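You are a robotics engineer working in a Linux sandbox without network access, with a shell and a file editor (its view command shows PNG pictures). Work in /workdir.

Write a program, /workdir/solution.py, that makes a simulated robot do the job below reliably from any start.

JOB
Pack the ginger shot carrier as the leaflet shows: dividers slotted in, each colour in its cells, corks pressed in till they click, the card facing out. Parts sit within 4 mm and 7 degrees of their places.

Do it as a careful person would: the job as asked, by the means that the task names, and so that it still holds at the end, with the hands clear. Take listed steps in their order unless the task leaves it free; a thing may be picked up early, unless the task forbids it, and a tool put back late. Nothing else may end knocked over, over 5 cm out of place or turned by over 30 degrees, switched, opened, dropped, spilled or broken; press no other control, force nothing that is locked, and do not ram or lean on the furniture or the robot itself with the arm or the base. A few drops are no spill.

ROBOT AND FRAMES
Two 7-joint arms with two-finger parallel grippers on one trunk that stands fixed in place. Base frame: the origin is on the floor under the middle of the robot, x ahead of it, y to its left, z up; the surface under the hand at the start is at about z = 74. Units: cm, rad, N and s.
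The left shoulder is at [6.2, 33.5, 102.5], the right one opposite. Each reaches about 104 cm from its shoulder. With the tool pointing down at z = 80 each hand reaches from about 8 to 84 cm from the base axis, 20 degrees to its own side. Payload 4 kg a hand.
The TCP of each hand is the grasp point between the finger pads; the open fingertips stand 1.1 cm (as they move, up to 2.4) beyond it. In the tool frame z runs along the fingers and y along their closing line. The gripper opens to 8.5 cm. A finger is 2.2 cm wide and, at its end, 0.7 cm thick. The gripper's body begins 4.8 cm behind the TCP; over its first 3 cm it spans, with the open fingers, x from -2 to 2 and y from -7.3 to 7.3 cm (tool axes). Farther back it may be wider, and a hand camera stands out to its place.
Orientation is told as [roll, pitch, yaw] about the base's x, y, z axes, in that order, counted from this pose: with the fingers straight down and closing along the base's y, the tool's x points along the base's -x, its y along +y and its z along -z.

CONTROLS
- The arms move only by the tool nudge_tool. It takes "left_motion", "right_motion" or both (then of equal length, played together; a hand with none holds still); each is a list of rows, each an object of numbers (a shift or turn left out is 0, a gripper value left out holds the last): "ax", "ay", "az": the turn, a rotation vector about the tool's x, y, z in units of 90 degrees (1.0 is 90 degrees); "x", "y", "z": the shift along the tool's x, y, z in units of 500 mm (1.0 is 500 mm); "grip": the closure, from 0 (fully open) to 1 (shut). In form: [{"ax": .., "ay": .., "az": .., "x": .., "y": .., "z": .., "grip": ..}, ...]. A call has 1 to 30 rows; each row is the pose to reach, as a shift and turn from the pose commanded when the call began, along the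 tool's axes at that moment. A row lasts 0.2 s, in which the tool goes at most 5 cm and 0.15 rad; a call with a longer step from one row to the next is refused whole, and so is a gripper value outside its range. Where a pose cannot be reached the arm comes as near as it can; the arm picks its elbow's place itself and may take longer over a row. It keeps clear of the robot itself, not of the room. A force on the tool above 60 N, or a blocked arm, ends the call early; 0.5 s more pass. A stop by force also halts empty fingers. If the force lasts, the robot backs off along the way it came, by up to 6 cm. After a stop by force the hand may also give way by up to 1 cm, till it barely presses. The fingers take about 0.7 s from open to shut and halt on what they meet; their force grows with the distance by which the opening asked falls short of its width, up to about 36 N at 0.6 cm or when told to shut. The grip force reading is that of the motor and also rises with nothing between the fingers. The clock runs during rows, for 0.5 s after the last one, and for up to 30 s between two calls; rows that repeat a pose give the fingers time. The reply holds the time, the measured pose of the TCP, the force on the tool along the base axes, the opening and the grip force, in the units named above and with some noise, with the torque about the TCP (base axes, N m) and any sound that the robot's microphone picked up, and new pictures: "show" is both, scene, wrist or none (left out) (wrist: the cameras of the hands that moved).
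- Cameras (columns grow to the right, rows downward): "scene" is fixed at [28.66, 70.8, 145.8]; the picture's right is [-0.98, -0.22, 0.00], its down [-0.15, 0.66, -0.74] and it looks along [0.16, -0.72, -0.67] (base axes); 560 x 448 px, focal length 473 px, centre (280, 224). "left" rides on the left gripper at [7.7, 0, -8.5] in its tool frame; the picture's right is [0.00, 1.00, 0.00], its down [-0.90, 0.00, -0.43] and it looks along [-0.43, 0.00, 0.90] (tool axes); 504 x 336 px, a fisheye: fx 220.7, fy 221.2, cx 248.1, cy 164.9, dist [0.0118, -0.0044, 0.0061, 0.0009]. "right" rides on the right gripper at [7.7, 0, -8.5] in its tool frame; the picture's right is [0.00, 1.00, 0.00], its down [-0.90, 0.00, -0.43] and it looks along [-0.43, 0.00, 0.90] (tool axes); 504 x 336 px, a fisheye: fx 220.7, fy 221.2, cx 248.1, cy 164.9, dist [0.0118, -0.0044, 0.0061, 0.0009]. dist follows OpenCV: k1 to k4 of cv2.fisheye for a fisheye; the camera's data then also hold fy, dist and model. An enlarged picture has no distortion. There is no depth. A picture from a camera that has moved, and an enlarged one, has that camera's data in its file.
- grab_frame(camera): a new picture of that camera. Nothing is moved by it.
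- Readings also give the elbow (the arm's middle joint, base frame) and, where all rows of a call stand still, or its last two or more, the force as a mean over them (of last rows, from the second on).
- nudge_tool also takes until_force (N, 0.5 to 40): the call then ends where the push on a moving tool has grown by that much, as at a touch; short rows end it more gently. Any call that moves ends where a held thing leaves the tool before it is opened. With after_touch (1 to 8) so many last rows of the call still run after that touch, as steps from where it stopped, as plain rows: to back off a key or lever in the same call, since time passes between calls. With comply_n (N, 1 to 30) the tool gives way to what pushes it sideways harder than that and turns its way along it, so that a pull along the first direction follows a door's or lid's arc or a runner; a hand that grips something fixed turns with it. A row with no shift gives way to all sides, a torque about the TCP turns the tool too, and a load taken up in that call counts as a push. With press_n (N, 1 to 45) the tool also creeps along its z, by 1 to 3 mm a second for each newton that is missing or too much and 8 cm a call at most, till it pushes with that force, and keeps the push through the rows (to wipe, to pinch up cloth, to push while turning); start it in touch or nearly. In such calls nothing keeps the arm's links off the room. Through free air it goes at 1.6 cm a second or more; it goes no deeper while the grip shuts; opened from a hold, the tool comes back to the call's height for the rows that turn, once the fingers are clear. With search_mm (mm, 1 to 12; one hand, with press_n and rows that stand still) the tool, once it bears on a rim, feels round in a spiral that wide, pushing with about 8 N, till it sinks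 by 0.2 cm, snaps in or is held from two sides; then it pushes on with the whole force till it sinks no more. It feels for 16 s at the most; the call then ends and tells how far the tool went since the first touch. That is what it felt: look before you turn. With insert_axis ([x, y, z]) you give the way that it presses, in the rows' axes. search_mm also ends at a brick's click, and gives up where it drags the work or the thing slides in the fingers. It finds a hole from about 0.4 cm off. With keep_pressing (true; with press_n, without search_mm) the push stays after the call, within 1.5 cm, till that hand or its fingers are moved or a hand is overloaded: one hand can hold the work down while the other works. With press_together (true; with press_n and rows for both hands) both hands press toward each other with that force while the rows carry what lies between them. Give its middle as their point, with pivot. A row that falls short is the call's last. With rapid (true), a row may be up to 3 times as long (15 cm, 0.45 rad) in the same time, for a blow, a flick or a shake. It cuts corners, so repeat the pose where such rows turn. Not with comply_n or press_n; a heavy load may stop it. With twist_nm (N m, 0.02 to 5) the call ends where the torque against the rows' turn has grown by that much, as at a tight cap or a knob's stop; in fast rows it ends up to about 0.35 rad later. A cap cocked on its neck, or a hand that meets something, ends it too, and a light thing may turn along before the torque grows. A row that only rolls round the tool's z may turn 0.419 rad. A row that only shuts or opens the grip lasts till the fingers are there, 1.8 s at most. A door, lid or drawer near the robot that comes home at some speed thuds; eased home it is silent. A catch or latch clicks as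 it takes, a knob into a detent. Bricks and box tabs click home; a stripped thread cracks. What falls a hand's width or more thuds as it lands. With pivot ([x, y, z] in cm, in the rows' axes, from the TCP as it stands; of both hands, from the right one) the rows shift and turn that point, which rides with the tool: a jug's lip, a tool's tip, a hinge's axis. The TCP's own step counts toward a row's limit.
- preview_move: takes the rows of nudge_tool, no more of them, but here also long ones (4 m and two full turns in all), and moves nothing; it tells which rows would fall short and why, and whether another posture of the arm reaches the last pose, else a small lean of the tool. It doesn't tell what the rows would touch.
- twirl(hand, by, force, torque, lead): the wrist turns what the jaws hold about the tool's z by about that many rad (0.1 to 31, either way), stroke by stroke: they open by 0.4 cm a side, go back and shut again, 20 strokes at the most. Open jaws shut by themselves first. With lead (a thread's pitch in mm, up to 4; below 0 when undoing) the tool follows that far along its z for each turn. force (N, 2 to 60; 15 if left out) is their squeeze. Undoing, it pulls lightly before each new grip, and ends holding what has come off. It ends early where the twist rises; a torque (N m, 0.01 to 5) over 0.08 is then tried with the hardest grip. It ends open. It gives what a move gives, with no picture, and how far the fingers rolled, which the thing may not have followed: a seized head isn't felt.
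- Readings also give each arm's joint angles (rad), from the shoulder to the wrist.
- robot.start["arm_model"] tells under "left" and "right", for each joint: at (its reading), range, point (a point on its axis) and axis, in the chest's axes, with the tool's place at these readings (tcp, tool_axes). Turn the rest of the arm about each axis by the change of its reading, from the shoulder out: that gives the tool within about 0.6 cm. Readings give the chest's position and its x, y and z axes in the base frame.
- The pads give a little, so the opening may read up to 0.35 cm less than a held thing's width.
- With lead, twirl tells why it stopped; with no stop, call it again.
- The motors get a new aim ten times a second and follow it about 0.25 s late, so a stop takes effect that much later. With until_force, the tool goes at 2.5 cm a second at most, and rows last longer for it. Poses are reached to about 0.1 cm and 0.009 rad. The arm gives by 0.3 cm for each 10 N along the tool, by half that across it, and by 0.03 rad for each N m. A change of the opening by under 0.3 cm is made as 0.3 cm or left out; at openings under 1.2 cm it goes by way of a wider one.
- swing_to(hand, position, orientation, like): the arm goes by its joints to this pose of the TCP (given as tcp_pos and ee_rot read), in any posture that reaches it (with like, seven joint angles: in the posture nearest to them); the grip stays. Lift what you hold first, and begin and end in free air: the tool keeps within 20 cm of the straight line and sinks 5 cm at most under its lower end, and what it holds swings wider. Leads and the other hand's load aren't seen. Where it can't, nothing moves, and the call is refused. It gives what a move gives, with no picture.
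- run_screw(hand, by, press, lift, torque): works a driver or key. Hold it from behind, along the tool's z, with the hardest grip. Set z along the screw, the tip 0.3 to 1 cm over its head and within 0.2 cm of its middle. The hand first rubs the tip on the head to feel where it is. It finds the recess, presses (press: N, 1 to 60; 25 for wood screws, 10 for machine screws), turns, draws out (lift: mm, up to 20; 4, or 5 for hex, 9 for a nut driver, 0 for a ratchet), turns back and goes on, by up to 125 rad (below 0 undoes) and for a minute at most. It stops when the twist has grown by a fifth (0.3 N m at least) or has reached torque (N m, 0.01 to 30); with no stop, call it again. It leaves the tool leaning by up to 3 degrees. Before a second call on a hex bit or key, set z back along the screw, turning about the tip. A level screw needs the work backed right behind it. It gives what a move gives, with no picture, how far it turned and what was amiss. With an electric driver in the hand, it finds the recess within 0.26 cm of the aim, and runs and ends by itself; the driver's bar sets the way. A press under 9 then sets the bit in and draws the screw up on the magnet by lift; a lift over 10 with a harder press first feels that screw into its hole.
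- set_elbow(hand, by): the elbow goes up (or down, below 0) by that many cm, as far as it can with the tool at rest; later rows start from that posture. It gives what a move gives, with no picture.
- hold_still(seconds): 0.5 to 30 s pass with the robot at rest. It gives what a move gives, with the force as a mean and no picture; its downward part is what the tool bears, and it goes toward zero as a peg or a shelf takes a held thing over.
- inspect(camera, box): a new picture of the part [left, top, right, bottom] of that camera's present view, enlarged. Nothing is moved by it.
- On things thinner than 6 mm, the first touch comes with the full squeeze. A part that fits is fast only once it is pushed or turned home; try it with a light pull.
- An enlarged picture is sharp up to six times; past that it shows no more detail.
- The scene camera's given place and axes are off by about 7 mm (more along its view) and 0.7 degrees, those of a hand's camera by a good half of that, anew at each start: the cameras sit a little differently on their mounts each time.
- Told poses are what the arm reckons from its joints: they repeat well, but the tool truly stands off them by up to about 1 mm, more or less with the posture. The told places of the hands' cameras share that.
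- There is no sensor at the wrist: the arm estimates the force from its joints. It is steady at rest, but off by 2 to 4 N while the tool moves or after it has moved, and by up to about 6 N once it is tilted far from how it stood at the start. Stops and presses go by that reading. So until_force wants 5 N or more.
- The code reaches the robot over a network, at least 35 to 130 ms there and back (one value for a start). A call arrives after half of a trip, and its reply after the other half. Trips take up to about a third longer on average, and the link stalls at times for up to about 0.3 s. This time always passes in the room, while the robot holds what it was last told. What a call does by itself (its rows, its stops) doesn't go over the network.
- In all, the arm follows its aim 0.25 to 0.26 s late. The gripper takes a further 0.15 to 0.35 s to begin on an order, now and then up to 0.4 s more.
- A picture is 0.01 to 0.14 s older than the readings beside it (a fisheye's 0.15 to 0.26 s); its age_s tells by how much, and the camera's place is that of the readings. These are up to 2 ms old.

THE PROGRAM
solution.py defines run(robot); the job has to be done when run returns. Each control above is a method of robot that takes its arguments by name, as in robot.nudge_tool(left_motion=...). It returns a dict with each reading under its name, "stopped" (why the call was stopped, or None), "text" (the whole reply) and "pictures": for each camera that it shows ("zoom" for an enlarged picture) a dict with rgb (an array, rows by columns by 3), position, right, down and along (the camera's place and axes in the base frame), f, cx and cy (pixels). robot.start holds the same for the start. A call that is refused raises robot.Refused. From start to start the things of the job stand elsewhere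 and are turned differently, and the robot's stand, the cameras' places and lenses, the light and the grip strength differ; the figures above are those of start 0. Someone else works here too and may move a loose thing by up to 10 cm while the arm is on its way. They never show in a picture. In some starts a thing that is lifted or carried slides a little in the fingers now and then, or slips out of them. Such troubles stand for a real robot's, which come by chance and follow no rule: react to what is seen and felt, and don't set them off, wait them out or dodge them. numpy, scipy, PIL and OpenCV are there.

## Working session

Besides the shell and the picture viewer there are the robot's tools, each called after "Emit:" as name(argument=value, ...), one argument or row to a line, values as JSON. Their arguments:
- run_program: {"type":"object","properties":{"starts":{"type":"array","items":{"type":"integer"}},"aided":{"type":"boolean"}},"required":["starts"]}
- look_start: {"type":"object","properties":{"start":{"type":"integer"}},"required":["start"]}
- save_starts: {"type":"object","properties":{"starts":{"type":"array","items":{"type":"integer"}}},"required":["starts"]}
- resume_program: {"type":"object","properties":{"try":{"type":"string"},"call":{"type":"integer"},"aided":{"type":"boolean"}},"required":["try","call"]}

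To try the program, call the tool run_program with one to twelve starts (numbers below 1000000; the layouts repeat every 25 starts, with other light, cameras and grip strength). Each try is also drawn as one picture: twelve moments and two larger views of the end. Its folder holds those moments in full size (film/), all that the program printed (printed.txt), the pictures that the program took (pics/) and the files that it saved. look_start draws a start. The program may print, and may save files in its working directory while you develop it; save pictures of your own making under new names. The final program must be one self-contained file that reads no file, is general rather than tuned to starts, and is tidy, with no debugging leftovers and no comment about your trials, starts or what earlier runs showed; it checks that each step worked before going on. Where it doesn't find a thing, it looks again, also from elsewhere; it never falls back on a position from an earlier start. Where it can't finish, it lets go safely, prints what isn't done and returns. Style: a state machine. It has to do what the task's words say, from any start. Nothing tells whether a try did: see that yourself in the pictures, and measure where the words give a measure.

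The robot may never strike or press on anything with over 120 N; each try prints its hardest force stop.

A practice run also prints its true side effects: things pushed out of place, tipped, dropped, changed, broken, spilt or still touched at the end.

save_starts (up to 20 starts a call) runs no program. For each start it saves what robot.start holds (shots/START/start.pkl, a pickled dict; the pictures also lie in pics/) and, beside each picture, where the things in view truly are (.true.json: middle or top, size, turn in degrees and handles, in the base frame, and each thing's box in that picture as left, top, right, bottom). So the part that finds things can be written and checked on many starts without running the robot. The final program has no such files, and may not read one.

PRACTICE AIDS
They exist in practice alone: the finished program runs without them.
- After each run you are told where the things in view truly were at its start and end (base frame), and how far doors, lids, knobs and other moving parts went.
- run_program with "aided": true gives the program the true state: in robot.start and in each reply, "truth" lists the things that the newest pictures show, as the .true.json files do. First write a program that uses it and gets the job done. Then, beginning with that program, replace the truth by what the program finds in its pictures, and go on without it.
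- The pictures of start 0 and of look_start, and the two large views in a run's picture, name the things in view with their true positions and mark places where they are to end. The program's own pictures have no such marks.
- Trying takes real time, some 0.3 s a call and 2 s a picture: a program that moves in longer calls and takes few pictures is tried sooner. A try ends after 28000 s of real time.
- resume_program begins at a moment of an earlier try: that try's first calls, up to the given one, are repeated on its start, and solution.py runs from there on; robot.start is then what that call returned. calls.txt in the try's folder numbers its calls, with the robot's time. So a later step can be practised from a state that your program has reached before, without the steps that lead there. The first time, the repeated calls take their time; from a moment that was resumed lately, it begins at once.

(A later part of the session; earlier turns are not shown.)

```bash
cd /workdir; sed -n 1,520p solution.py
```

```text
"""Pack the ginger shot carrier: dividers, bottles, corks, card, in the leaflet's order.

The file has five layers: geometry, the parts' shapes, the arms, vision, planning.
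The state machine `Packer` at the end drives them. Lengths are in cm, angles in rad.
"""
import enum
import itertools
import re
from dataclasses import dataclass, field, replace

import cv2
import numpy as np
from scipy import ndimage
from scipy.spatial.transform import Rotation

# ---------------------------------------------------------------------------- geometry

X, Y, Z = np.eye(3)
FINGERS_DOWN = np.diag([-1.0, 1.0, -1.0])


def unit(vectors):
    return vectors / (np.linalg.norm(vectors, axis=-1, keepdims=True) + 1e-12)


def wrap(angle):
    return (angle + np.pi) % (2 * np.pi) - np.pi


def turn(rotation_vector):
    return cv2.Rodrigues(np.asarray(rotation_vector, float))[0]


def turn_vector(matrix):
    return Rotation.from_matrix(matrix).as_rotvec()


class Frame:
    """A rigid placement: called on points in its own axes, it gives them in the outer ones."""

    def __init__(self, p=(0, 0, 0), R=np.eye(3)):
        self.p, self.R = np.array(p, float), R

    def __call__(self, points):
        return np.asarray(points, float) @ self.R.T + self.p

    def __matmul__(self, other):
        return Frame(self(other.p), self.R @ other.R)

    def inverse(self):
        return Frame(-self.p @ self.R, self.R.T)

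    def shifted(self, shift):
        return Frame(self.p + shift, self.R)

    @property
    def yaw(self):
        return np.arctan2(-self.R[0, 1], self.R[1, 1])

    @property
    def tilt(self):
        return np.arccos(np.clip(self.R[2, 2], -1, 1))


def placed(p, yaw=0.0, tilt=0.0):
    """The frame at p whose z leans by `tilt` toward the direction `yaw`."""
    return Frame(p, turn(yaw * Z) @ turn(tilt * Y))


def tool_frame(pose):
    """The frame of a hand's pose [x, y, z, roll, pitch, yaw]."""
    return Frame(pose[:3], turn(pose[5] * Z) @ turn(pose[4] * Y) @ turn(pose[3] * X) @ FINGERS_DOWN)


def tool_pose(frame, near_yaw=0.0):
    """The pose of a hand's frame, with the yaw wound to lie nearest to `near_yaw`."""
    roll, pitch, yaw = Rotation.from_matrix(frame.R @ FINGERS_DOWN).as_euler("xyz")
    return np.r_[frame.p, roll, pitch, near_yaw + wrap(yaw - near_yaw)]


def moved(pose, change):
    """A pose after a shift, or after a change of all its six numbers."""
    return pose + np.pad(change, (0, 6 - len(change)))


def steps(start, goal, stride=4.8, swing=0.14):
    """Evenly spaced poses from start (left out) to goal."""
    change = goal - start
    count = max(np.linalg.norm(change[:3]) / stride, np.linalg.norm(change[3:]) / swing, 1)
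    return np.linspace(start, goal, int(np.ceil(count)) + 1)[1:]


@dataclass
class Solid:
    """A box, or a cylinder about its z, with the given half sizes."""
    frame: Frame
    half: np.ndarray
    round: bool = False

    def within(self, outer):
        return Solid(outer @ self.frame, self.half, self.round)

    @property
    def corners(self):
        return self.frame(np.array(list(itertools.product((-1, 1), repeat=3))) * self.half)

    def distance(self, points):
        local = np.abs((points - self.frame.p) @ self.frame.R)
        if self.round:
            excess = np.c_[np.hypot(local[:, 0], local[:, 1]), local[:, 2]] - self.half[1:]
        else:
            excess = local - self.half
        return np.linalg.norm(np.maximum(excess, 0), axis=1) + np.minimum(excess.max(1), 0)

    def hides(self, points, eye, skin=0.03):
        """Which of the points lie behind this solid, seen from the eye."""
        start = (points - self.frame.p) @ self.frame.R
        ray = (eye - points) @ self.frame.R + 1e-9
        half = self.half - skin
        low, high = (-half - start) / ray, (half - start) / ray
        enter, leave = np.minimum(low, high).max(1), np.maximum(low, high).min(1)
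        if self.round:
            square = (ray[:, :2] ** 2).sum(1)
            middle = -(ray[:, :2] * start[:, :2]).sum(1) / square
            spare = middle ** 2 - ((start[:, :2] ** 2).sum(1) - half[0] ** 2) / square
            reach = np.sqrt(np.maximum(spare, 0))
            enter, leave = np.maximum(enter, middle - reach), np.minimum(leave, middle + reach)
        return (enter < leave) & (leave > 0) & (enter < 1)


def box(xs, ys, zs):
    spans = np.array([xs, ys, zs], float)
    return Solid(Frame(spans.mean(1)), np.abs(spans[:, 1] - spans[:, 0]) / 2)


def cylinder(radius, low, high):
    return Solid(Frame((0, 0, (low + high) / 2)), np.array([radius, radius, (high - low) / 2]), True)


def rod(start, end, radius):
    along = unit(end - start)
    frame = placed((start + end) / 2, np.arctan2(along[1], along[0]), np.arccos(along[2]))
    return Solid(frame, np.array([radius, radius, np.linalg.norm(end - start) / 2 + radius]), True)


# ---------------------------------------------------------------------------- shapes
# Every shape has its origin in the middle of its foot, with z up. A plate's length runs
# along its y. The crate's axes are those of the whole kit: its card holder faces -x.

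SIGNS = (-1, 1)
CRATE_X, CRATE_Y, CRATE_TOP, CRATE_FLOOR = 5.75, 8.3, 5.6, 0.6
INNER_X, INNER_Y, SLOT_DEPTH, SLOT_HALF = 4.85, 7.4, 0.4, 0.33
CELL, SHORT_HEIGHT = 5.1, 6.2
HOLDER_X, HOLDER_FRONT, HOLDER_Y, HOLDER_LEDGE, HOLDER_TOP = -5.91, -6.35, 3.85, 2.0, 4.67
BOARD = box((-19, 19), (-41, 41), (-1, 0))
TABLE = box((-22, 48), (-60, 60), (-6, -1))
RACK = box((12.7, 16.3), (-39.7, -10.8), (0, 1.6))
STANDS = [box((x - 1.1, x + 1.1), (y - half, y + half), (0, 1.3))
          for x, y, half in ((5, 19, 3.05), (5, 33, 3.05), (14, 26, 5.1), (14.5, 0, 2.5))]
BOTTLE_HEIGHT, BOTTLE_RADIUS, NECK_RADIUS = 9.2, 1.9, 1.25
PLUG_LENGTH, PLUG_RADIUS, CORK_HEIGHT, CAP_RADIUS = 1.2, 0.8, 2.6, 1.39


@dataclass(eq=False)
class Shape:
    name: str
    solids: list                                  # what it fills
    hulls: list                                   # point sets whose outlines show; the first is tinted
    edges: list = field(default_factory=list)     # lines that show where they aren't hidden
    tint: tuple = (0, 0, 0)                       # weights of log R, G, B that set it off from wood
    vivid: float = 0.45                           # how far its outline is told by that tint alone

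    @property
    def height(self):
        return max(hull[:, 2].max() for hull in self.hulls)


def rings(*profile, count=40):
    angles = np.linspace(0, 2 * np.pi, count, endpoint=False)
    return np.array([(r * np.cos(a), r * np.sin(a), z) for r, z in profile for a in angles])


def loop(points):
    return list(zip(points, np.roll(points, -1, axis=0)))


def plate_shape(name, thickness, side, tint, inner=()):
    """A plate whose outline is `side`, (y, z) from foot to top, and its mirror image."""
    outline = list(side) + [(-y, z) for y, z in reversed(side)]
    faces = [np.array([(s * thickness / 2, y, z) for y, z in outline]) for s in SIGNS]
    edges = loop(faces[0]) + loop(faces[1]) + list(zip(*faces))
    edges += [np.array([(s * thickness / 2, *a), (s * thickness / 2, *b)]) for a, b in inner for s in SIGNS]
    solids = []
    for low, high in zip(side, side[1:]):
        tiers = np.linspace(low, high, 2 + int(abs(high[0] - low[0])))
        for (y0, z0), (y1, z1) in zip(tiers, tiers[1:]):
            solids.append(box((-thickness / 2, thickness / 2), (-min(y0, y1), min(y0, y1)), (z0, z1)))
    return Shape(name, solids, [np.vstack(faces)], edges, tint, 0.9)


def crate_shape():
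    def corners(x, y, z):
        return np.array([(x, y, z), (-x, y, z), (-x, -y, z), (x, -y, z)])

    top, back_x, back_y = CRATE_TOP, INNER_X + SLOT_DEPTH, INNER_Y + SLOT_DEPTH
    rim, foot = corners(CRATE_X, CRATE_Y, top), corners(CRATE_X, CRATE_Y, 0)
    edges = loop(rim)
    solids = [box((-CRATE_X, CRATE_X), (-CRATE_Y, CRATE_Y), (0, CRATE_FLOOR)),
              box((HOLDER_FRONT, -CRATE_X), (-HOLDER_Y, HOLDER_Y), (HOLDER_LEDGE - 0.4, HOLDER_LEDGE))]
    cuts_y = [-INNER_Y] + [s * CELL / 2 + t * SLOT_HALF for s in SIGNS for t in SIGNS] + [INNER_Y]
    cuts_x = [-INNER_X, -SLOT_HALF, SLOT_HALF, INNER_X]
    for s in SIGNS:
        solids += [box((s * back_x, s * CRATE_X), (-CRATE_Y, CRATE_Y), (0, top)),
                   box((-CRATE_X, CRATE_X), (s * back_y, s * CRATE_Y), (0, top)),
                   box((HOLDER_FRONT, -CRATE_X), (s * (HOLDER_Y - 0.4), s * HOLDER_Y), (HOLDER_LEDGE, HOLDER_TOP))]
        for a, b in zip(cuts_y[::2], cuts_y[1::2]):
            solids.append(box((s * INNER_X, s * CRATE_X), (a, b), (0, top)))
            edges.append(((s * INNER_X, a, top), (s * INNER_X, b, top)))
        for a, b in zip(cuts_x[::2], cuts_x[1::2]):
            solids.append(box((a, b), (s * INNER_Y, s * CRATE_Y), (0, top)))
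            edges.append(((a, s * INNER_Y, top), (b, s * INNER_Y, top)))
        edges += [((s * back_x, a, top), (s * back_x, b, top)) for a, b in zip(cuts_y[1::2], cuts_y[2::2])]
        edges.append(((-SLOT_HALF, s * back_y, top), (SLOT_HALF, s * back_y, top)))
        for y in cuts_y[1:-1]:
            edges += [((s * INNER_X, y, top), end) for end in ((s * INNER_X, y, 1), (s * back_x, y, top))]
        for x in cuts_x[1:-1]:
            edges += [((x, s * INNER_Y, top), end) for end in ((x, s * INNER_Y, 1), (x, s * back_y, top))]
    return Shape("crate", solids, [np.vstack([rim, foot])], edges)


def bottle_shape(name, tint):
    solids = [cylinder(BOTTLE_RADIUS, 0, 5.9), cylinder(1.6, 5.9, 6.9), cylinder(NECK_RADIUS, 6.9, BOTTLE_HEIGHT)]
    hulls = [rings((1.72, 0), (BOTTLE_RADIUS, 0.2), (BOTTLE_RADIUS, 5.85), (NECK_RADIUS, 7.5)),
             rings((NECK_RADIUS, 7.5), (NECK_RADIUS, BOTTLE_HEIGHT))]
    return Shape(name, solids, hulls, loop(rings((0.94, BOTTLE_HEIGHT), count=24)), tint)


GREEN = (-1, 0.8, 0.2)
CRATE = crate_shape()
SHORT = plate_shape("short divider", 0.5, [(5.1, 0), (5.175, 0.1), (5.175, 6.03), (5.0, SHORT_HEIGHT)], GREEN,
                    [((s * 0.34, 3.1), (s * 0.34, 5.7)) for s in SIGNS])
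HANDLE = plate_shape("handle divider", 0.5, [(7.65, 0), (7.725, 0.1), (7.725, 6.6), (5.1, 12.05), (4.45, 12.45)],
                     GREEN, [((-2.6, z), (2.6, z)) for z in (9.2, 11.0)])
CARD = plate_shape("card", 0.2, [(3.3, 0), (3.3, 5.2)], (0, 0, 0), [((-3.3, 4.2), (3.3, 4.2))])
GINGER = bottle_shape("ginger bottle", (-0.5, 1.5, -1))
TURMERIC = bottle_shape("turmeric bottle", (0.3, 0.7, -1))
BEETROOT = bottle_shape("beetroot bottle", (0.7, -1.7, 0.7))
CORK = Shape("cork", [cylinder(CAP_RADIUS, PLUG_LENGTH, CORK_HEIGHT - 0.1), cylinder(PLUG_RADIUS, 0, PLUG_LENGTH)],
             [rings((CAP_RADIUS, PLUG_LENGTH), (CAP_RADIUS, 2.47), (1.255, CORK_HEIGHT)),
              rings((0.68, 0), (PLUG_RADIUS, 0.2), (PLUG_RADIUS, PLUG_LENGTH))],
             loop(rings((1.255, CORK_HEIGHT), count=24)), (-0.5, -0.7, 0.4))
LEAFLET_LEAN = np.array([np.sin(0.52), 0, np.cos(0.52)])
LEAFLET_SHEET = np.array([y * Y + up * LEAFLET_LEAN for y in np.linspace(-21, 21, 9) for up in np.linspace(0, 29.7, 9)])
LEAFLET = Shape("leaflet", [Solid(placed(14.85 * LEAFLET_LEAN + 0.2 * X, tilt=0.52), np.array([0.3, 21, 14.85])),
                            box((3, 19), (-21, 21), (0, 5)), box((8, 19), (-21, 21), (0, 14))],
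                [LEAFLET_SHEET], tint=(-0.5, 0, 1))
FITTINGS = Shape("stands", STANDS, [stand.corners for stand in STANDS])
BOTTLES = (GINGER, TURMERIC, BEETROOT)
DIVIDERS = (SHORT, HANDLE)
PLATES = (*DIVIDERS, CARD)


@dataclass(eq=False)
class Part:
    shape: Shape
    frame: Frame
    match: float = 0.0       # the share of its lines that the pictures bore out
    points: int = 0          # how many points of its lines were in view
    studied: bool = True     # False while it is only a guess from afar

    @property
    def evidence(self):
        """How many points were borne out, less a toll for each that was in view."""
        return self.match * (self.points + 5) - 0.35 * self.points

    @property
    def solids(self):
        return [solid.within(self.frame) for solid in self.shape.solids]

    @property
    def middle(self):
        return self.frame(self.shape.hulls[0].mean(0))

    @property
    def lowest(self):
        return self.frame(np.vstack(self.shape.hulls))[:, 2].min()

    @property
    def radius(self):
        points = np.vstack(self.shape.hulls)
        return np.linalg.norm(points - self.shape.hulls[0].mean(0), axis=1).max()


def fingertip(opening):
    """How far the fingertips stand beyond the grasp point."""
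    return np.sqrt(5.75 ** 2 - (opening / 2 - 0.55) ** 2) - 3.3


# ---------------------------------------------------------------------------- arms

WIDEST = 8.5
PARK_POSE = np.array([40.0, 47.0, 108.0, 0.0, 0.0, np.pi / 2])   # of the left hand
PARK_POSTURE = [-0.35, 0.2, 0.0, 1.5, 0.0, 1.45, 1.9]
STRAIGHTEST = 0.45                                               # the least bend of an elbow
MIRROR = np.array([1, -1, 1, -1, 1, -1])


class Chain:
    """An arm's joints, to foresee where its links go and whether it reaches."""

    def __init__(self, model, chest):
        self.zero = np.array(model["at"])
        self.limits = np.array(model["range"])
        self.axes = np.array(model["axis"]) @ chest.R.T
        self.points = chest(model["point"])
        self.tool = chest @ Frame(model["tcp"], np.array(model["tool_axes"]).T)
        self.skew = np.array([np.cross(np.eye(3), axis) for axis in unit(self.axes)])
        self.skew_squared = self.skew @ self.skew
        tool, _, points = self.forward(np.r_[PARK_POSTURE[:3], STRAIGHTEST, PARK_POSTURE[4:]])
        self.wrist, self.span = tool.inverse()(points[5]), np.linalg.norm(points[5] - points[1])

    def may_reach(self, tool):
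        """Whether the wrist would be within the arm's span, with the tool in that frame."""
        return np.linalg.norm(tool(self.wrist) - self.points[1]) < self.span

    def forward(self, joints):
        """The tool's frame, and each joint's axis and a point on it."""
        change = (joints - self.zero)[:, None, None]
        turns = np.eye(3) + np.sin(change) * self.skew + (1 - np.cos(change)) * self.skew_squared
        axes, points = np.empty((7, 3)), np.empty((7, 3))
        R, p = np.eye(3), np.zeros(3)
        for i in range(7):
            axes[i], points[i] = R @ self.axes[i], R @ self.points[i] + p
            R = R @ turns[i]
            p = points[i] - R @ self.points[i]
        return Frame(R @ self.tool.p + p, R @ self.tool.R), axes, points

    def track(self, joints, goal, margin):
        """The joints after the least change that brings the tool to a nearby frame; None near their limits."""
        for _ in range(6):
            tool, axes, points = self.forward(joints)
            error = np.r_[(goal.p - tool.p) / 100, np.cross(tool.R.T, goal.R.T).sum(0) / 2]
            if np.abs(error).max() < 2e-3:
                inside = (joints > self.limits[:, 0] + margin) & (joints < self.limits[:, 1] - margin)
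                return joints if inside.all() and joints[3] > STRAIGHTEST else None
            jacobian = np.r_[np.cross(axes, tool.p - points).T / 100, axes.T]
            joints = joints + jacobian.T @ np.linalg.solve(jacobian @ jacobian.T + 1e-5 * np.eye(6), error)
        return None


class Arm:
    """One arm with its gripper and camera. Its poses are in the base frame, less `offset`."""

    def __init__(self, robot, side, readings):
        self.robot, self.side, self.readings = robot, side, readings
        chest = Frame(readings["chest position"], np.array(readings["chest axes"]).T)
        self.chain = Chain(readings["arm_model"][side], chest)
        self.mirror = np.ones(6) if side == "left" else MIRROR
        self.offset = np.zeros(3)          # how far this arm's readings stand off the other's
        self.mount_error = Frame()         # the camera's true place, in its told axes
        self.aim = self.measured()         # the pose last commanded
        self.clicked = False               # whether a click was heard since this was cleared
        picture = readings["pictures"][side]
        self.lens = picture["f"], np.array([picture["cx"], picture["cy"]])
        self.picture_size = np.array(picture["rgb"].shape[1::-1])
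        self.mount = tool_frame(self.aim).inverse() @ camera_frame(picture)

    def read(self, name):
        return np.array(self.readings[f"{self.side}_{name}"], float)

    def measured(self, near_yaw=0.0):
        pose = np.r_[self.read("tcp_pos") - self.offset, self.read("ee_rot")]
        pose[5] = near_yaw + wrap(pose[5] - near_yaw)
        return pose

    @property
    def pose(self):
        return self.measured(self.aim[5])

    @property
    def frame(self):
        return tool_frame(self.pose)

    @property
    def joints(self):
        return self.read("joint angles")

    @property
    def opening(self):
        return float(self.read("opening"))

    def call(self, control, **arguments):
        reply = getattr(self.robot, control)(**arguments)
        self.readings.update(reply)
        self.clicked |= bool(re.search("heard:.*(snap|click)", reply["text"]))
        return reply

    def rows(self, poses, opening=None):
        """Poses as rows: shifts and turns from the aim, along the tool's axes."""
        back = tool_frame(self.aim).inverse()
        rows = []
        for pose in poses:
            step = back @ tool_frame(pose)
            values = np.r_[step.p / 50, turn_vector(step.R) / (np.pi / 2)]
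            rows.append(dict(zip(("x", "y", "z", "ax", "ay", "az"), values.tolist())))
            if opening is not None:
                rows[-1]["grip"] = float(np.clip(1 - opening / WIDEST, 0, 1))
        return {f"{self.side}_motion": rows}

    def move(self, *goals, stride=4.8, opening=None, settle=False, **guards):
        """Go through the goals in straight lines. Gives why the move ended early, or None."""
        poses, start = [], self.aim
        for goal in goals:
            poses += [start] * bool(poses) + list(steps(start, goal, stride))
            start = goal
        poses += [start] * 2 * settle
        while poses:
            count = sum(1 for _ in itertools.takewhile(
                lambda pose: np.linalg.norm(pose[3:] - self.aim[3:]) < 3.0, poses[:30]))
            batch, poses = poses[:count], poses[count:]
            reply = self.call("nudge_tool", **self.rows(batch, opening), **guards)
            self.aim = self.measured((self.aim[5] + batch[-1][5]) / 2)
            if reply["stopped"] or "out of reach" in reply["text"]:
                return reply["stopped"] or "out of reach"
            # In free air the arm stands within half a motor step of its aim.
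            slack = np.inf if guards else np.repeat([0.06, 0.005], 3)
            self.aim = np.clip(batch[-1], self.aim - slack, self.aim + slack)
        return None

    def home_in(self, goal, point, tolerance):
        """Bring a point that rides on the tool to where the goal puts it, finer than a motor step.

        The motors stop within half a step of their aim, each time a little differently. So an
        axis that is off backs away and comes again, while the others are left as they stand.
        """
        wanted = tool_frame(goal)(point)
        stop = self.move(goal, settle=True)
        for _ in range(10):
            error = np.r_[wanted - self.frame(point), 0, 0, goal[5] - self.pose[5]]
            off = np.abs(error) > (tolerance, tolerance, 0.15, 1, 1, tolerance / 9)
            if stop or not off.any():
                break
            pose = self.pose + error * off
            stop = self.move(pose + off * (-0.2, -0.2, 0.2, 0, 0, 0.02), pose, settle=True)
        return stop

    def grip(self, opening):
        """Drive the fingers to an opening and wait till they are there."""
        return self.call("nudge_tool", **self.rows([self.aim], opening))

    def press(self, force):
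        """Push along the fingers for a while."""
        self.call("nudge_tool", **self.rows([self.aim] * 8), press_n=force)
        self.aim = self.pose

    def reset_posture(self):
        """Swing to the parking pose with the elbow up and the wrist unwound."""
        pose = PARK_POSE * self.mirror
        try:
            self.call("swing_to", hand=self.side, position=pose[:3].tolist(),
                      orientation=pose[3:].tolist(), like=PARK_POSTURE)
        except self.robot.Refused:
            return False
        self.aim = self.measured(pose[5])
        return True

    def sight_pose(self, target, distance, yaw, pitch=0.0, roll=0.0):
        """The pose from which the camera sees the target just ahead of the fingertips."""
        pose = np.array([0, 0, 0, roll, pitch, yaw])
        eye = np.asarray(target) - distance * tool_frame(pose).R @ unit(np.array([-0.22, 0, 1]))
        return moved(pose, eye - tool_frame(pose)(self.mount.p))

    def look(self, target, radius):
        """An enlarged picture of the ball of that radius round the target."""
        local = (self.frame @ self.mount @ self.mount_error).inverse()(target)
        focal, centre = self.lens
        middle = centre + focal * np.arccos(unit(local)[2]) * unit(local[:2])
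        half = np.clip(focal * np.arctan(radius / np.linalg.norm(local)), 42, self.picture_size[1] / 2)
        middle = np.clip(middle, half, self.picture_size - half)
        corners = np.r_[middle - half, middle + half].round().astype(int).tolist()
        reply = self.robot.inspect(camera=self.side, box=corners)
        return View(reply["pictures"]["zoom"], self)


def camera_frame(picture):
    return Frame(picture["position"], np.array([picture["right"], picture["down"], picture["along"]]).T)


# ---------------------------------------------------------------------------- vision

class View:
    """An enlarged picture from a hand's camera. It follows later changes of the calibration."""

    def __init__(self, picture, arm):
        self.arm, self.tool = arm, arm.frame
        # Moves go by the hand's reading, so the camera's place is reckoned from that reading too.
        axes = camera_frame(picture).R
        self.told = Frame(self.tool.p + axes @ arm.mount.R.T @ arm.mount.p, axes)
        self.focal, self.centre = picture["f"], np.array([picture["cx"], picture["cy"]]) - 0.5
        self.size = np.array(picture["rgb"].shape[1::-1])
        self.log_rgb = np.log(picture["rgb"].astype(np.float32) + 12)
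        self.blurred = {}
        tip, half = fingertip(arm.opening), arm.opening / 2
        self.fingers = [box((-6, 2.2), (-7.5, 7.5), (-9, -4.6))]
        for s in SIGNS:
            self.fingers += [box((-1.25, 1.25), (s * (half - 0.08), s * (half + 1.6)), (tip - 3.9, tip + 0.15)),
                             box((-2.1, 2.1), (s * (half + 0.1), s * (half + 4.5)), (-5, tip - 3.2))]

    @property
    def eye(self):
        return self.told @ self.arm.mount_error

    def project(self, points):
        local = self.eye.inverse()(points)
        return self.centre + self.focal * local[..., :2] / np.maximum(local[..., 2:], 0.1)

    def scale(self, point):
        """Pixels to the cm at a point."""
        return self.focal / max(self.eye.inverse()(point)[2], 0.1)
```

```bash
cd /workdir; sed -n 520,1020p solution.py
```

```text
    def shows(self, points, solids=(), border=3):
        """Which points lie in the picture, and behind neither the fingers nor the solids."""
        pixels, eye, tool = self.project(points), self.eye.p, self.tool
        seen = ((pixels > border) & (pixels < self.size - border)).all(-1)
        for solid in [finger.within(tool) for finger in self.fingers] + list(solids):
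            seen[seen] = ~solid.hides(points[seen], eye)
        return seen

    def tint_image(self, tint, known, blur):
        """How much of a tint each pixel has; NaN on the fingers and the known parts."""
        image = cv2.GaussianBlur(self.log_rgb @ unit(np.float32(tint)), (0, 0), min(blur, 10))
        hulls = [self.tool(finger.corners) for finger in self.fingers[1:]]
        for points in hulls + [part.frame(hull) for part in known for hull in part.shape.hulls]:
            ahead = points[self.eye.inverse()(points)[:, 2] > 0.5]
            if len(ahead) > 2:
                cv2.fillConvexPoly(image, cv2.convexHull(self.project(ahead).astype(np.int32)), np.nan)
        return image

    def green_patches(self, known):
        """For each pixel the number of its patch of more green than red: 0 for none, -1 where it may be hidden."""
        green = self.tint_image((-1, 1, 0), [part for part in known if part.shape in (*DIVIDERS, LEAFLET)], 1.0) > 0.025
        return ndimage.label(green)[0] - (np.isnan(self.tint_image((-1, 1, 0), known, 1.0)) & ~green)

    def sample(self, pixels, blur=1.0):
        """Log R, G, B at an array of pixels (rows, columns, 2), after a blur of about that width."""
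        level = max(0, round(np.log2(blur / 0.8)))
        if level not in self.blurred:
            self.blurred[level] = cv2.GaussianBlur(self.log_rgb, (0, 0), 0.8 * 2 ** level)
        return cv2.remap(self.blurred[level], pixels.astype(np.float32), None, cv2.INTER_LINEAR,
                         borderMode=cv2.BORDER_REPLICATE)


class Patch:
    """One patch of a view, taken as a silhouette."""

    def __init__(self, view, labels, number):
        self.view, self.inside, self.open = view, labels == number, labels >= 0
        rim = ndimage.binary_dilation(np.pad(self.inside, 1)) & ~np.pad(self.inside, 1)
        self.cut_off = 1 - np.pad(self.open, 1)[rim].mean()      # the share of its rim that isn't its own

    def overlap(self, part):
        """How well a part covers it, from 0 to 1."""
        corners = cv2.convexHull(self.view.project(part.frame(part.shape.hulls[0])).astype(np.int32))
        covered = cv2.fillConvexPoly(np.zeros(self.inside.shape, np.uint8), corners, 1).view(bool) & self.open
        return np.count_nonzero(covered & self.inside) / np.count_nonzero(covered | self.inside)

    @staticmethod
    def meeting_point(patches):
        """The point nearest to the rays through the patches' middles."""
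        matrix, vector = 1e-9 * np.eye(3), np.zeros(3)
        for patch in patches:
            view = patch.view
            ray = unit(view.eye.R @ np.r_[np.argwhere(patch.inside).mean(0)[::-1] - view.centre, view.focal])
            across = (np.eye(3) - np.outer(ray, ray)) / (0.03 + patch.cut_off)
            matrix, vector = matrix + across, vector + across @ view.eye.p
        return np.linalg.solve(matrix, vector)


def along_lines(starts, ends, spacing):
    """Points spread along lines, and the lines' directions there. The spacing may differ by axis."""
    counts = np.linalg.norm((ends - starts) / spacing, axis=1)
    reached = np.r_[0, np.cumsum(counts)]
    at = np.arange(0.5, reached[-1])
    line = np.searchsorted(reached, at) - 1
    spans, shares = (ends - starts)[line], (at - reached[line]) / counts[line]
    return starts[line] + spans * shares[:, None], unit(spans)


def outline(part, view, blockers):
    """A part's visible lines as points, pixels, normals and whether its tint lies inside them."""
    shape, spacing = part.shape, np.full(3, min(part.radius / 12, 16 / view.scale(part.middle)))
    if shape in PLATES:
        spacing[0] = shape.hulls[0].max(0)[0] / 3
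    rims = [hull[cv2.convexHull(view.project(part.frame(hull)).astype(np.float32), returnPoints=False)[:, 0]]
            for hull in shape.hulls]
    lines = [along_lines(rim, np.roll(rim, -1, axis=0), spacing) for rim in rims]
    if len(shape.edges):
        points, directions = along_lines(*np.swapaxes(shape.edges, 0, 1), spacing)
        corners = view.project(part.frame(rims[0]))
        sides = unit(np.roll(corners, -1, axis=0) - corners)[:, ::-1] * (1, -1)
        apart = np.abs((view.project(part.frame(points)) @ sides.T - (corners * sides).sum(1)).max(1)) > 2
        lines.append((points[apart], directions[apart]))
    points, directions = map(np.vstack, zip(*lines))
    points, directions = part.frame(points), directions @ part.frame.R.T
    tinted = (np.arange(len(points)) < len(lines[0][0])) & any(shape.tint)
    seen = view.shows(points, blockers + ([] if shape in BOTTLES else part.solids))
    points, directions = points[seen], directions[seen]
    pixels = view.project(points)
    tangents = unit(view.project(points + 0.01 * directions) - pixels)
    return points, pixels, np.c_[tangents[:, 1], -tangents[:, 0]], tinted[seen]


def find_edges(view, pixels, normals, tinted, shape, reaches, blur):
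    """Along each normal, how far off its edge lies (pixels) and how strong it is.

    The outline is first slid as a whole, each point by up to its reach, onto the best fitting edges.
    Where a point has a tint, edges with that tint on their inner side count more.
    """
    reach, step = reaches.max(), blur * 0.75
    count = int(1.4 * reach / step) + 4
    offsets = step * np.arange(-count, count + 1)
    lines = pixels[:, None] + offsets[:, None] * normals[:, None]
    aside = 2 * blur * normals[:, None, ::-1] * (1, -1)
    profile = sum(view.sample(lines + k * aside, blur) for k in (-1, 0, 1)) / 3
    rise = profile[:, :-4] - profile[:, 4:]
    slope = np.linalg.norm(rise, axis=2)
    toward_tint = (1 - shape.vivid) * slope + shape.vivid * rise @ unit(np.array(shape.tint))
    slope[tinted] = 1.8 * np.maximum(toward_tint, 0)[tinted]
    offsets, rows, reaches = offsets[2:-2], np.arange(len(pixels)), reaches[:, None]

    grid = np.linspace(-1, 1, 17)
    slides = reach * np.array([(a, b) for a in grid for b in grid if a * a + b * b <= 1])
    shifts = np.clip(normals @ slides.T, -reaches, reaches)
    table = ndimage.maximum_filter1d(slope / (slope + 0.15), 1 + 2 * int(reach / 12 / step + 0.5), axis=1)
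    scores = table[rows[:, None], np.rint((shifts - offsets[0]) / step).astype(int)].mean(0)
    expected = shifts[:, [np.argmax(scores * (1 - 0.1 * (slides ** 2).sum(1) / reach ** 2))]]

    inner = slope[:, 1:-1]
    peaks = (inner >= slope[:, :-2]) & (inner > slope[:, 2:])
    nearness = np.exp(-((offsets[1:-1] - expected) / np.maximum(reaches / 2.5, 2 * blur)) ** 2)
    best = np.argmax(peaks * inner / (inner + 0.1) * nearness, axis=1) + 1
    before, peak, after = (slope[rows, best + k] for k in (-1, 0, 1))
    vertex = np.clip((after - before) / (2 * peak - before - after + 1e-9) / 2, -0.5, 0.5)
    return offsets[best] + step * vertex, peak * peaks[rows, best - 1]


def fit(part, views, spread, reach=0.5, others=(), about=None, calibrate=False, finest=0.1):
    """The part moved onto the edges that the views show, and how well it then matches.

    `spread` is how far its guess may be off: three shifts and three turns, along and about the
    axes of the frame `about` (else the base's, through its middle). The search for edges narrows
    from `reach` to `finest`. With `calibrate` the mounting of the views' camera is fitted too.
    """
    part = replace(part)
    variance = np.r_[spread, np.repeat([0.5, 0.01] if calibrate else [1e-6, 1e-6], 3)] ** 2
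    blockers = [[solid for other in others if in_the_way(other, part, view) for solid in other.solids]
                for view in views]
    total = np.zeros(12)
    for reach in [*np.geomspace(reach, finest, 2 + int(2 * np.log(reach / finest))), finest]:
        pivot = about or Frame(part.middle)
        slopes, gaps, weights, widths = [np.zeros((0, 12))], [[]], [[]], [[]]
        for view, solids in zip(views, blockers):
            points, pixels, normals, tinted = outline(part, view, solids)
            if len(points) < 3:
                continue
            eye, scale = view.eye, view.scale(part.middle)
            local = eye.inverse()(points)
            pull = np.c_[normals, -(normals * local[:, :2]).sum(1) / local[:, 2]] * view.focal / local[:, 2:]
            push = pull @ eye.R.T
            slopes.append(np.c_[push @ pivot.R, np.cross(points - pivot.p, push) @ pivot.R,
                                -pull, -np.cross(local, pull)])
            doubt = 3 * np.sqrt(slopes[-1] ** 2 @ variance)
            reaches = np.maximum(np.clip(doubt, finest * scale, reach * scale), 2.5)
            gap, contrast = find_edges(view, pixels, normals, tinted, part.shape, reaches, max(0.8, scale / 50))
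            gaps.append(gap)
            weights.append(contrast ** 2 / (contrast ** 2 + 0.06 ** 2))
            widths.append(reaches / 4)
        slopes, gaps, weights, widths = map(np.concatenate, (slopes, gaps, weights, widths))
        change = np.zeros(12)
        for softness in (4, 2, 1.5, 1.5):
            misses = (gaps - slopes @ change) / widths
            trust = weights / (1 + (misses / softness) ** 2) ** 2 / widths ** 2 / 4
            change = np.linalg.solve(slopes.T * trust @ slopes + np.diag(1 / variance),
                                     slopes.T * trust @ gaps - total / variance)
        total += change
        part.frame = pivot @ Frame(change[:3], turn(change[3:6])) @ pivot.inverse() @ part.frame
        part.points = len(weights)
        part.match = (weights / (1 + (misses / 1.5) ** 4)).sum() / (part.points + 5)
        if calibrate:
            arm = views[0].arm
            arm.mount_error = arm.mount_error @ Frame(change[6:9], turn(change[9:]))
    return part


def in_the_way(other, part, view):
    """Whether another part may hide some of this one in a view."""
    if other.shape is FITTINGS:
        return part.shape in PLATES
    ray, to_other = view.eye.p - part.middle, other.middle - part.middle
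    nearest = ray * np.clip(to_other @ ray / (ray @ ray), 0, 1)
    return np.linalg.norm(to_other - nearest) < other.radius + part.radius


def scan(views, spots, inner, outer, tint, known=(), blur=0.3):
    """For each spot and pair of offsets, how much more tint the views show at the inner one.

    Known parts and the fingers are left out. Gives the mean over the views and their number.
    """
    total, count = np.zeros((2, len(spots), len(outer)))
    for view in views:
        near = np.flatnonzero((np.abs(view.project(spots) / view.size - 0.5) < 0.55 + np.abs(outer).max() / 30).all(1))
        if not len(near):
            continue
        image = view.tint_image(tint, known, blur * view.scale(spots[near].mean(0)))
        for some in np.array_split(near, 1 + len(near) // 20000):
            inside, outside = (cv2.remap(image, view.project(spots[some, None] + offsets).astype(np.float32), None,
                                         cv2.INTER_NEAREST, borderValue=np.nan) for offsets in (inner, outer))
            contrast = np.clip(inside - outside, -0.3, 0.5)
            total[some] += np.nan_to_num(contrast)
            count[some] += np.isfinite(contrast)
    return total / (count + 0.5), count


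def ground_grid(xs, ys, step):
    return np.array([(x, y, 0) for x in np.arange(*xs, step) for y in np.arange(*ys, step)])


def peaks(spots, scores, least, apart):
    """The best spots, from the highest score down to `least`, at least `apart` from each other."""
    scores = scores.copy()
    while scores.max(initial=-np.inf) > least:
        best = np.argmax(scores)
        yield best
        scores[np.linalg.norm((spots - spots[best])[:, :2], axis=1) < apart] = -np.inf


# ---------------------------------------------------------------------------- scene

STOCK = {SHORT: 2, HANDLE: 1, CARD: 1, GINGER: 2, TURMERIC: 2, BEETROOT: 2, CORK: 6}
SURE = {SHORT: 0.5, HANDLE: 0.45, CARD: 0.45, GINGER: 0.35, TURMERIC: 0.35, BEETROOT: 0.35, CORK: 0.55, CRATE: 0.45}
CORK_ON_RIMS = 1.06                                # a cork's tilt on the rims of its cap and plug
FLAT = [1, 1, 0.01, 1e-3, 1e-3, 0.1]               # spreads for `fit`: a part on a known level
LOOSE = [2, 2, 1, 0.25, 0.25, 0.4]                 # a part of which little is known
FREE = [1, 1, 0.3, 0.1, 0.1, 0.3]                  # a part that may lean


def crate_guesses(views, board_height):
    """Frames at which a reddish block of the crate's size stands on the pale board, the likeliest first."""
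    spots = ground_grid((28, 72), (-30, 30), 1.0) + board_height * Z
    sides = np.array([(a, b, 0) for a in (-1, 0, 1) for b in (-1, 0, 1) if a or b])
    inner, outer = sides * (CRATE_X - 1.5, CRATE_Y - 1.5, 0) + 3 * Z, sides * (CRATE_X + 3, CRATE_Y + 3, 0) + 3 * Z
    guesses = []
    for yaw in np.linspace(-0.6, 0.6, 13):
        spin = turn(yaw * Z)
        scores = scan(views, spots, inner @ spin.T, outer @ spin.T, (1, -1, -0.3))[0].clip(max=0.25).mean(1)
        guesses += [(scores[i], placed(spots[i], yaw)) for i in itertools.islice(peaks(spots, scores, 0.03, 3), 2)]
    return [frame for _, frame in sorted(guesses, key=lambda guess: -guess[0])[:8]]


def find_crate(views, board_height):
    """The empty crate, if its edges bear out one of the guesses."""
    fits = [fit(Part(CRATE, frame), views, [2, 2, 1, 1e-4, 1e-4, 0.2], 2.0, finest=0.4)
            for frame in crate_guesses(views, board_height)]
    return max((part for part in fits if part.match > 0.5), key=lambda part: part.match, default=None)


def colour_of(bottle, views):
    """The kind of bottle that its most colourful spots tell, or None if they are too dull."""
    points = bottle.frame(rings((0.6, 5.0), (0.6, 6.0), (0.6, 7.0), count=6))
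    samples = np.vstack([view.sample(view.project(points)[None], 1.5)[0][view.shows(points)] for view in views])
    samples = samples[np.argsort(np.ptp(samples, axis=1))[len(samples) // 2:]]
    if len(samples) < 3 or np.median(np.ptp(samples, axis=1)) < 0.35:
        return None
    red, green, blue = np.exp(samples.T)
    hue = np.degrees(np.median(np.arctan2(np.sqrt(3) * (green - blue), 2 * red - green - blue)))
    return GINGER if hue > 39.5 else TURMERIC if hue > 18 else BEETROOT


class Scene:
    """What is known of the bench: the kit, the leaflet, and the loose and the packed parts."""

    def __init__(self, crate):
        self.origin = crate.frame      # of the board, in whose middle the crate stands at first
        self.crate, self.leaflet = crate, None
        self.loose, self.packed = [], []

    def parts(self, without=None):
        """Everything that may hide something from a camera."""
        parts = [self.crate, self.leaflet, Part(FITTINGS, self.origin), *self.loose, *self.packed]
        return [part for part in parts if part not in (None, without)]

    def solids(self, without=None):
        """Everything that a hand must keep off, with the wall and what lies past the table's ends."""
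        room = [TABLE, BOARD, RACK, box((48, 60), (-120, 120), (-1, 150))]
        room += [box((-22, 48), (s * 64, s * 120), (-1, 26)) for s in SIGNS]
        return ([solid.within(self.origin) for solid in room]
                + [solid for part in self.parts(without) for solid in part.solids])

    def ground(self, points):
        """The height of the table or the board under the points."""
        local = self.origin.inverse()(points)
        return self.origin.p[2] - (np.abs(local[..., :2]) > BOARD.half[:2]).any(-1)

    def from_edge(self, points):
        """How far the points lie within the table's nearest edge."""
        return (TABLE.half - np.abs((self.origin @ TABLE.frame).inverse()(points)))[..., :2].min(-1)

    def missing(self, shape):
        return STOCK[shape] - sum(part.shape is shape for part in self.loose + self.packed)

    @property
    def complete(self):
        return all(self.missing(shape) <= 0 for shape in STOCK)

    def views_of(self, part, views, count=4):
        """The views that show most of a part, largest first."""
        points = part.frame(part.shape.hulls[0][::3])
        others = [other for other in self.parts(part) if other.shape in (LEAFLET, HANDLE)]
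        shares = [view.shows(points, [s for other in others for s in other.solids]).mean() for view in views]
        rated = [(share * view.scale(part.middle), view) for share, view in zip(shares, views) if share > 0.5]
        return [view for _, view in sorted(rated, key=lambda pair: -pair[0])[:count]]

    def refit(self, part, views, spread=FLAT, reach=0.7, **options):
        return fit(part, views, spread, reach, self.parts(part), **options)

    def move_crate(self, frame):
        """Follow the crate, and all that is in it, to where it has been pushed."""
        level = placed(np.r_[frame.p[:2], self.origin.p[2]], frame.yaw)
        for part in self.packed:
            part.frame = level @ self.crate.frame.inverse() @ part.frame
        self.crate.frame = level

    def follow_crate(self, views):
        """Find the crate anew, with what is packed in it, in case it has been moved."""
        kept, fits = self.crate.frame, []
        for frame in [kept, *crate_guesses(views, self.origin.p[2])]:
            self.move_crate(frame)
            for reach in (2.0, 0.5):
                seen = self.refit(self.crate, views, [2, 2, 0.1, 1e-4, 1e-4, 0.2], reach, finest=reach / 5)
                self.move_crate(seen.frame)
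            fits.append(seen)
        best = max(fits, key=lambda part: part.match)
        self.move_crate(best.frame if best.match > SURE[CRATE] else kept)

    def find_leaflet(self, views):
        """The leaflet: a white sheet that leans back from the table."""
        spots = self.origin(ground_grid((16, 42), (-30, 30), 1.0) - Z)
        across, up = np.linspace(-19, 19, 7)[:, None] * Y, np.array([2, 5, 9])[:, None] * LEAFLET_LEAN
        inner = np.vstack([across + 0.8 * LEAFLET_LEAN, up + 20 * Y, up - 20 * Y])
        outer = np.vstack([across - 1.2 * X, up + 22.3 * Y, up - 22.3 * Y])
        guesses = []
        for yaw in self.origin.yaw + np.linspace(-0.5, 0.5, 17):
            spin = turn(yaw * Z)
            scores = scan(views, spots, inner @ spin.T, outer @ spin.T, LEAFLET.tint)[0].clip(max=0.25).mean(1)
            guesses.append((scores.max(), Part(LEAFLET, placed(spots[scores.argmax()] + 0.4 * Z, yaw))))
        found = fit(max(guesses, key=lambda guess: guess[0])[1], views, [2, 2, 0.3, 1e-3, 0.05, 0.1], 1.5, finest=0.2)
        self.leaflet = found if found.match > 0.5 else self.leaflet

    def drop_absent(self, views):
        """Forget the loose parts that are no longer where they were."""
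        for part in list(self.loose):
            near = self.views_of(part, views)
            if len(near) > 1:
                found = self.refit(part, near)
                part.frame, part.match = found.frame, found.match
                if found.match < SURE[part.shape]:
                    self.loose.remove(part)

    def take_stock(self, views, barren=(), likely=()):
        """Find the parts that are missing: first at the likely spots, and not near the barren ones."""
        self.find_in_stands(views)
        if any(self.missing(shape) > 0 for shape in DIVIDERS):
            self.find_fallen(views, barren)
        searches = [(TURMERIC, (GINGER, TURMERIC)), (BEETROOT, (BEETROOT,)), (CORK, (CORK,))]
        for lying, (model, kinds) in itertools.product((False, True), searches):
            if any(self.missing(kind) > 0 for kind in kinds):
                self.find_round(views, model, kinds, lying, barren, likely)

    def is_free(self, part, core=0.15):
        """Whether a part's middle lies that far from all that is known."""
        solids = [solid for other in self.parts(self.leaflet) for solid in other.solids] + [RACK.within(self.origin)]
        return (all(np.linalg.norm(part.middle - other.middle) > 2.2 for other in self.loose + self.packed)
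                and all(solid.distance(part.middle[None])[0] > core for solid in solids))

    def find_in_stands(self, views):
        """Look in each stand for the dividers and the card."""
        for stand in STANDS:
            foot = self.origin @ Frame(stand.frame.p * (1, 1, 0))
            guesses = [Part(shape, foot) for shape in PLATES if self.missing(shape) > 0]
            fits = [self.refit(guess, near, reach=0.5) for guess in guesses
                    if self.is_free(guess) and (near := self.views_of(guess, views))]
            best = max(fits, key=lambda part: part.match, default=None)
            if best and best.match > SURE[best.shape]:
                self.loose.append(best)

    def table_spots(self, step, barren=()):
        """A grid over the table and the board, without the surroundings of the barren spots."""
        spots = self.origin(ground_grid((-22, 38), (-60, 60), step))
        for spot in barren:
            spots = spots[np.linalg.norm((spots - spot)[:, :2], axis=1) > 3]
        spots[:, 2] = self.ground(spots)
        return spots

    def find_fallen(self, views, barren):
        """Find missing dividers that lie or lean anywhere, by the green patches that the views show."""
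        spots = np.vstack([self.table_spots(1.0) + height * Z for height in (0.5, 2, 4, 6)])
        images = [view.green_patches(self.parts()) for view in views]
        labels = np.array([ndimage.map_coordinates(image, view.project(spots).T[::-1], order=0, cval=-1)
                           for view, image in zip(views, images)]).reshape(len(views), len(spots))
        for blob in itertools.islice(peaks(spots, (labels > 0).sum(0) - 2.0 * (labels == 0).sum(0), 1.5, 10), 4):
            patches = [Patch(*seen) for seen in zip(views, images, labels[:, blob]) if seen[2] > 0]
            best = self.divider_from(sorted(patches, key=lambda patch: patch.cut_off)[:4])
            if best and self.is_free(best) and not near_any(best, barren):
                corners = best.frame(best.shape.hulls[0])
                frame = best.frame.shifted(np.clip((self.ground(corners) - corners[:, 2]).max(), 0, 0.25) * Z)
                self.loose.append(replace(best, frame=frame, studied=False))

    def divider_from(self, patches):
        """The missing divider that has these patches for its silhouettes, if its edges bear it out."""
        def overlap(part):
            return np.mean([patch.overlap(part) for patch in patches])

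        def improved(part):
            for step, change in itertools.product((1, 1, 0.5, 0.5, 0.25), np.eye(6)):
                part = max([part] + [nudged(part, s * step * change * np.repeat([0.6, 0.12], 3)) for s in SIGNS],
                           key=overlap)
            return part

        views, middle = [patch.view for patch in patches], Patch.meeting_point(patches)
        turns = [placed(middle, yaw, tilt) @ Frame(R=turn(spin * X)) for yaw in np.arange(24) * np.pi / 12
                 for tilt in np.arange(9) * np.pi / 16 for spin in np.arange(6 if tilt < 1.3 else 1) * np.pi / 6]
        guesses = [Part(shape, frame @ Frame(-0.45 * shape.height * Z))
                   for shape in DIVIDERS if self.missing(shape) > 0 for frame in turns]
        guesses = sorted(map(improved, sorted(guesses, key=overlap)[-24:]), key=overlap)[-5:]
        fits = sorted((self.refit(guess, views, LOOSE, 1.0, finest=0.3) for guess in guesses), key=overlap)[-3:]
        # A short divider's top differs from its foot only by the notch.
        fits = [self.refit(guess, views, FREE, 0.4) for part in fits for guess in (part, upside_down(part))]
        fits = [part for part in fits if part.match > SURE[part.shape] and overlap(part) > 0.6]
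        return max(fits, key=lambda part: part.evidence, default=None)

    def find_round(self, views, model, kinds, lying, barren, likely):
        """Find missing bottles or corks: blobs of the model's tint that fit its outline."""
        heights, radii = ((1.9, 1.1), (1.0, 2.2)) if model is CORK else ((2.0,) if lying else (6.0,), (0.5, 3.2))
        spots, dull_sides = self.table_spots(0.5, barren), 3 if lying and model is CORK else 2
        scores = np.max([np.sort(scan(views, spots, *(rings((radius, height), count=8) for radius in radii),
                                      model.tint, self.parts())[0])[:, dull_sides] for height in heights], axis=0)
        for spot in likely if lying else ():
            scores += np.linalg.norm((spots - spot)[:, :2], axis=1) < 0.4
        for blob in itertools.islice(peaks(spots, scores, 0.05, 2.0), 24):
            part = self.identify(model, spots[blob], views, lying)
            if part and part.shape in kinds and self.missing(part.shape) > 0 and not near_any(part, barren):
                self.loose.append(part)
            if all(self.missing(kind) <= 0 for kind in kinds):
                return

    def rough_fits(self, guesses, views, reach):
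        """The guesses after sliding and turning on their level, the likeliest first."""
        fits = [self.refit(guess, views[:3], [1, 1, 1e-3, 1e-3, 1e-3, 0.3], reach, finest=0.3) for guess in guesses]
        return sorted(fits, key=lambda part: -part.evidence)

    def identify(self, model, spot, views, lying):
        """The bottle or cork that stands, or else lies, at a spot, if the views bear one out."""
        upright = resting(model, spot)
        views = self.views_of(upright, views)
        if len(views) < 2 or not self.is_free(upright):
            return None
        levels = set(self.ground(spot + rings((1.5, 0), count=4)))      # two, at the board's edge
        guesses = [resting(model, np.r_[spot[:2], level], tilt=tilt)
                   for level in levels for tilt in ((0, np.pi) if model is CORK else (0,))]
        if model is CORK and RACK.within(self.origin).distance(spot[None])[0] < 0.1:
            guesses.append(resting(model, spot + (2 * RACK.half[2] - PLUG_LENGTH) * Z))
        if lying:
            guesses += [resting(model, spot, yaw, tilt) for yaw in np.linspace(0, 2 * np.pi, 12, endpoint=False)
                        for tilt in ((np.pi / 2, CORK_ON_RIMS) if model is CORK else (np.pi / 2,))]
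        rough = self.rough_fits(guesses, views, 0.9 if model is CORK else 2.0)
        if lying and model is not CORK:
            # The label splits a bottle's blob, so search along its axis, either way round.
            lead = next(part for part in rough if part.frame.tilt > 1)
            foot, axis, yaw = np.r_[lead.middle[:2], spot[2]], lead.frame.R[:, 2], lead.frame.yaw
            guesses = [resting(model, foot + shift * axis, yaw + flip, np.pi / 2)
                       for shift in (-3, -1.5, 0, 1.5, 3) for flip in (0, np.pi)]
            rough = sorted(rough + self.rough_fits(guesses, views, 1.0), key=lambda part: -part.evidence)
        fits = [self.refit(part, views, FREE, 0.4) for part in rough[:4]]
        fits = [part for part, guess in zip(fits, rough) if abs(part.lowest - guess.lowest) < 0.45]
        best = max(fits, key=lambda part: part.evidence, default=None)
        if not best or best.match < max(SURE[model] + 0.15 * (not lying), 0.42):
            return None
        if not self.is_free(best, 0.15 if model is CORK else 1.2) or (not lying and best.frame.tilt > 0.12):
            return None
        if min(best.frame.tilt, np.pi - best.frame.tilt) < 0.12:
            level = placed(best.frame.p, tilt=np.pi * round(best.frame.tilt / np.pi))
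            best = self.refit(replace(best, frame=level), views, [1, 1, 0.3, 1e-3, 1e-3, 1e-3], 0.2)
        best.shape = CORK if model is CORK else colour_of(best, views)
        best.studied = not lying
        return best


def near_any(part, spots):
    return any(np.linalg.norm(part.middle - spot) < 3 for spot in spots)


def nudged(part, change):
    """A part after a shift along and a turn about its own axes, through its middle."""
    middle = Frame(part.shape.hulls[0].mean(0))
    return replace(part, frame=part.frame @ middle @ Frame(change[:3], turn(change[3:])) @ middle.inverse())


def upside_down(plate):
    return nudged(plate, np.pi * np.eye(6)[3])


def resting(shape, spot, yaw=0.0, tilt=0.0, turned=None):
    """A part with its middle over a spot and its lowest point on it."""
    part = Part(shape, placed((0, 0, 0), yaw, tilt) if turned is None else Frame(R=turned))
    part.frame = part.frame.shifted(spot - np.r_[part.middle[:2], part.lowest])
    return part


# ---------------------------------------------------------------------------- planning
```

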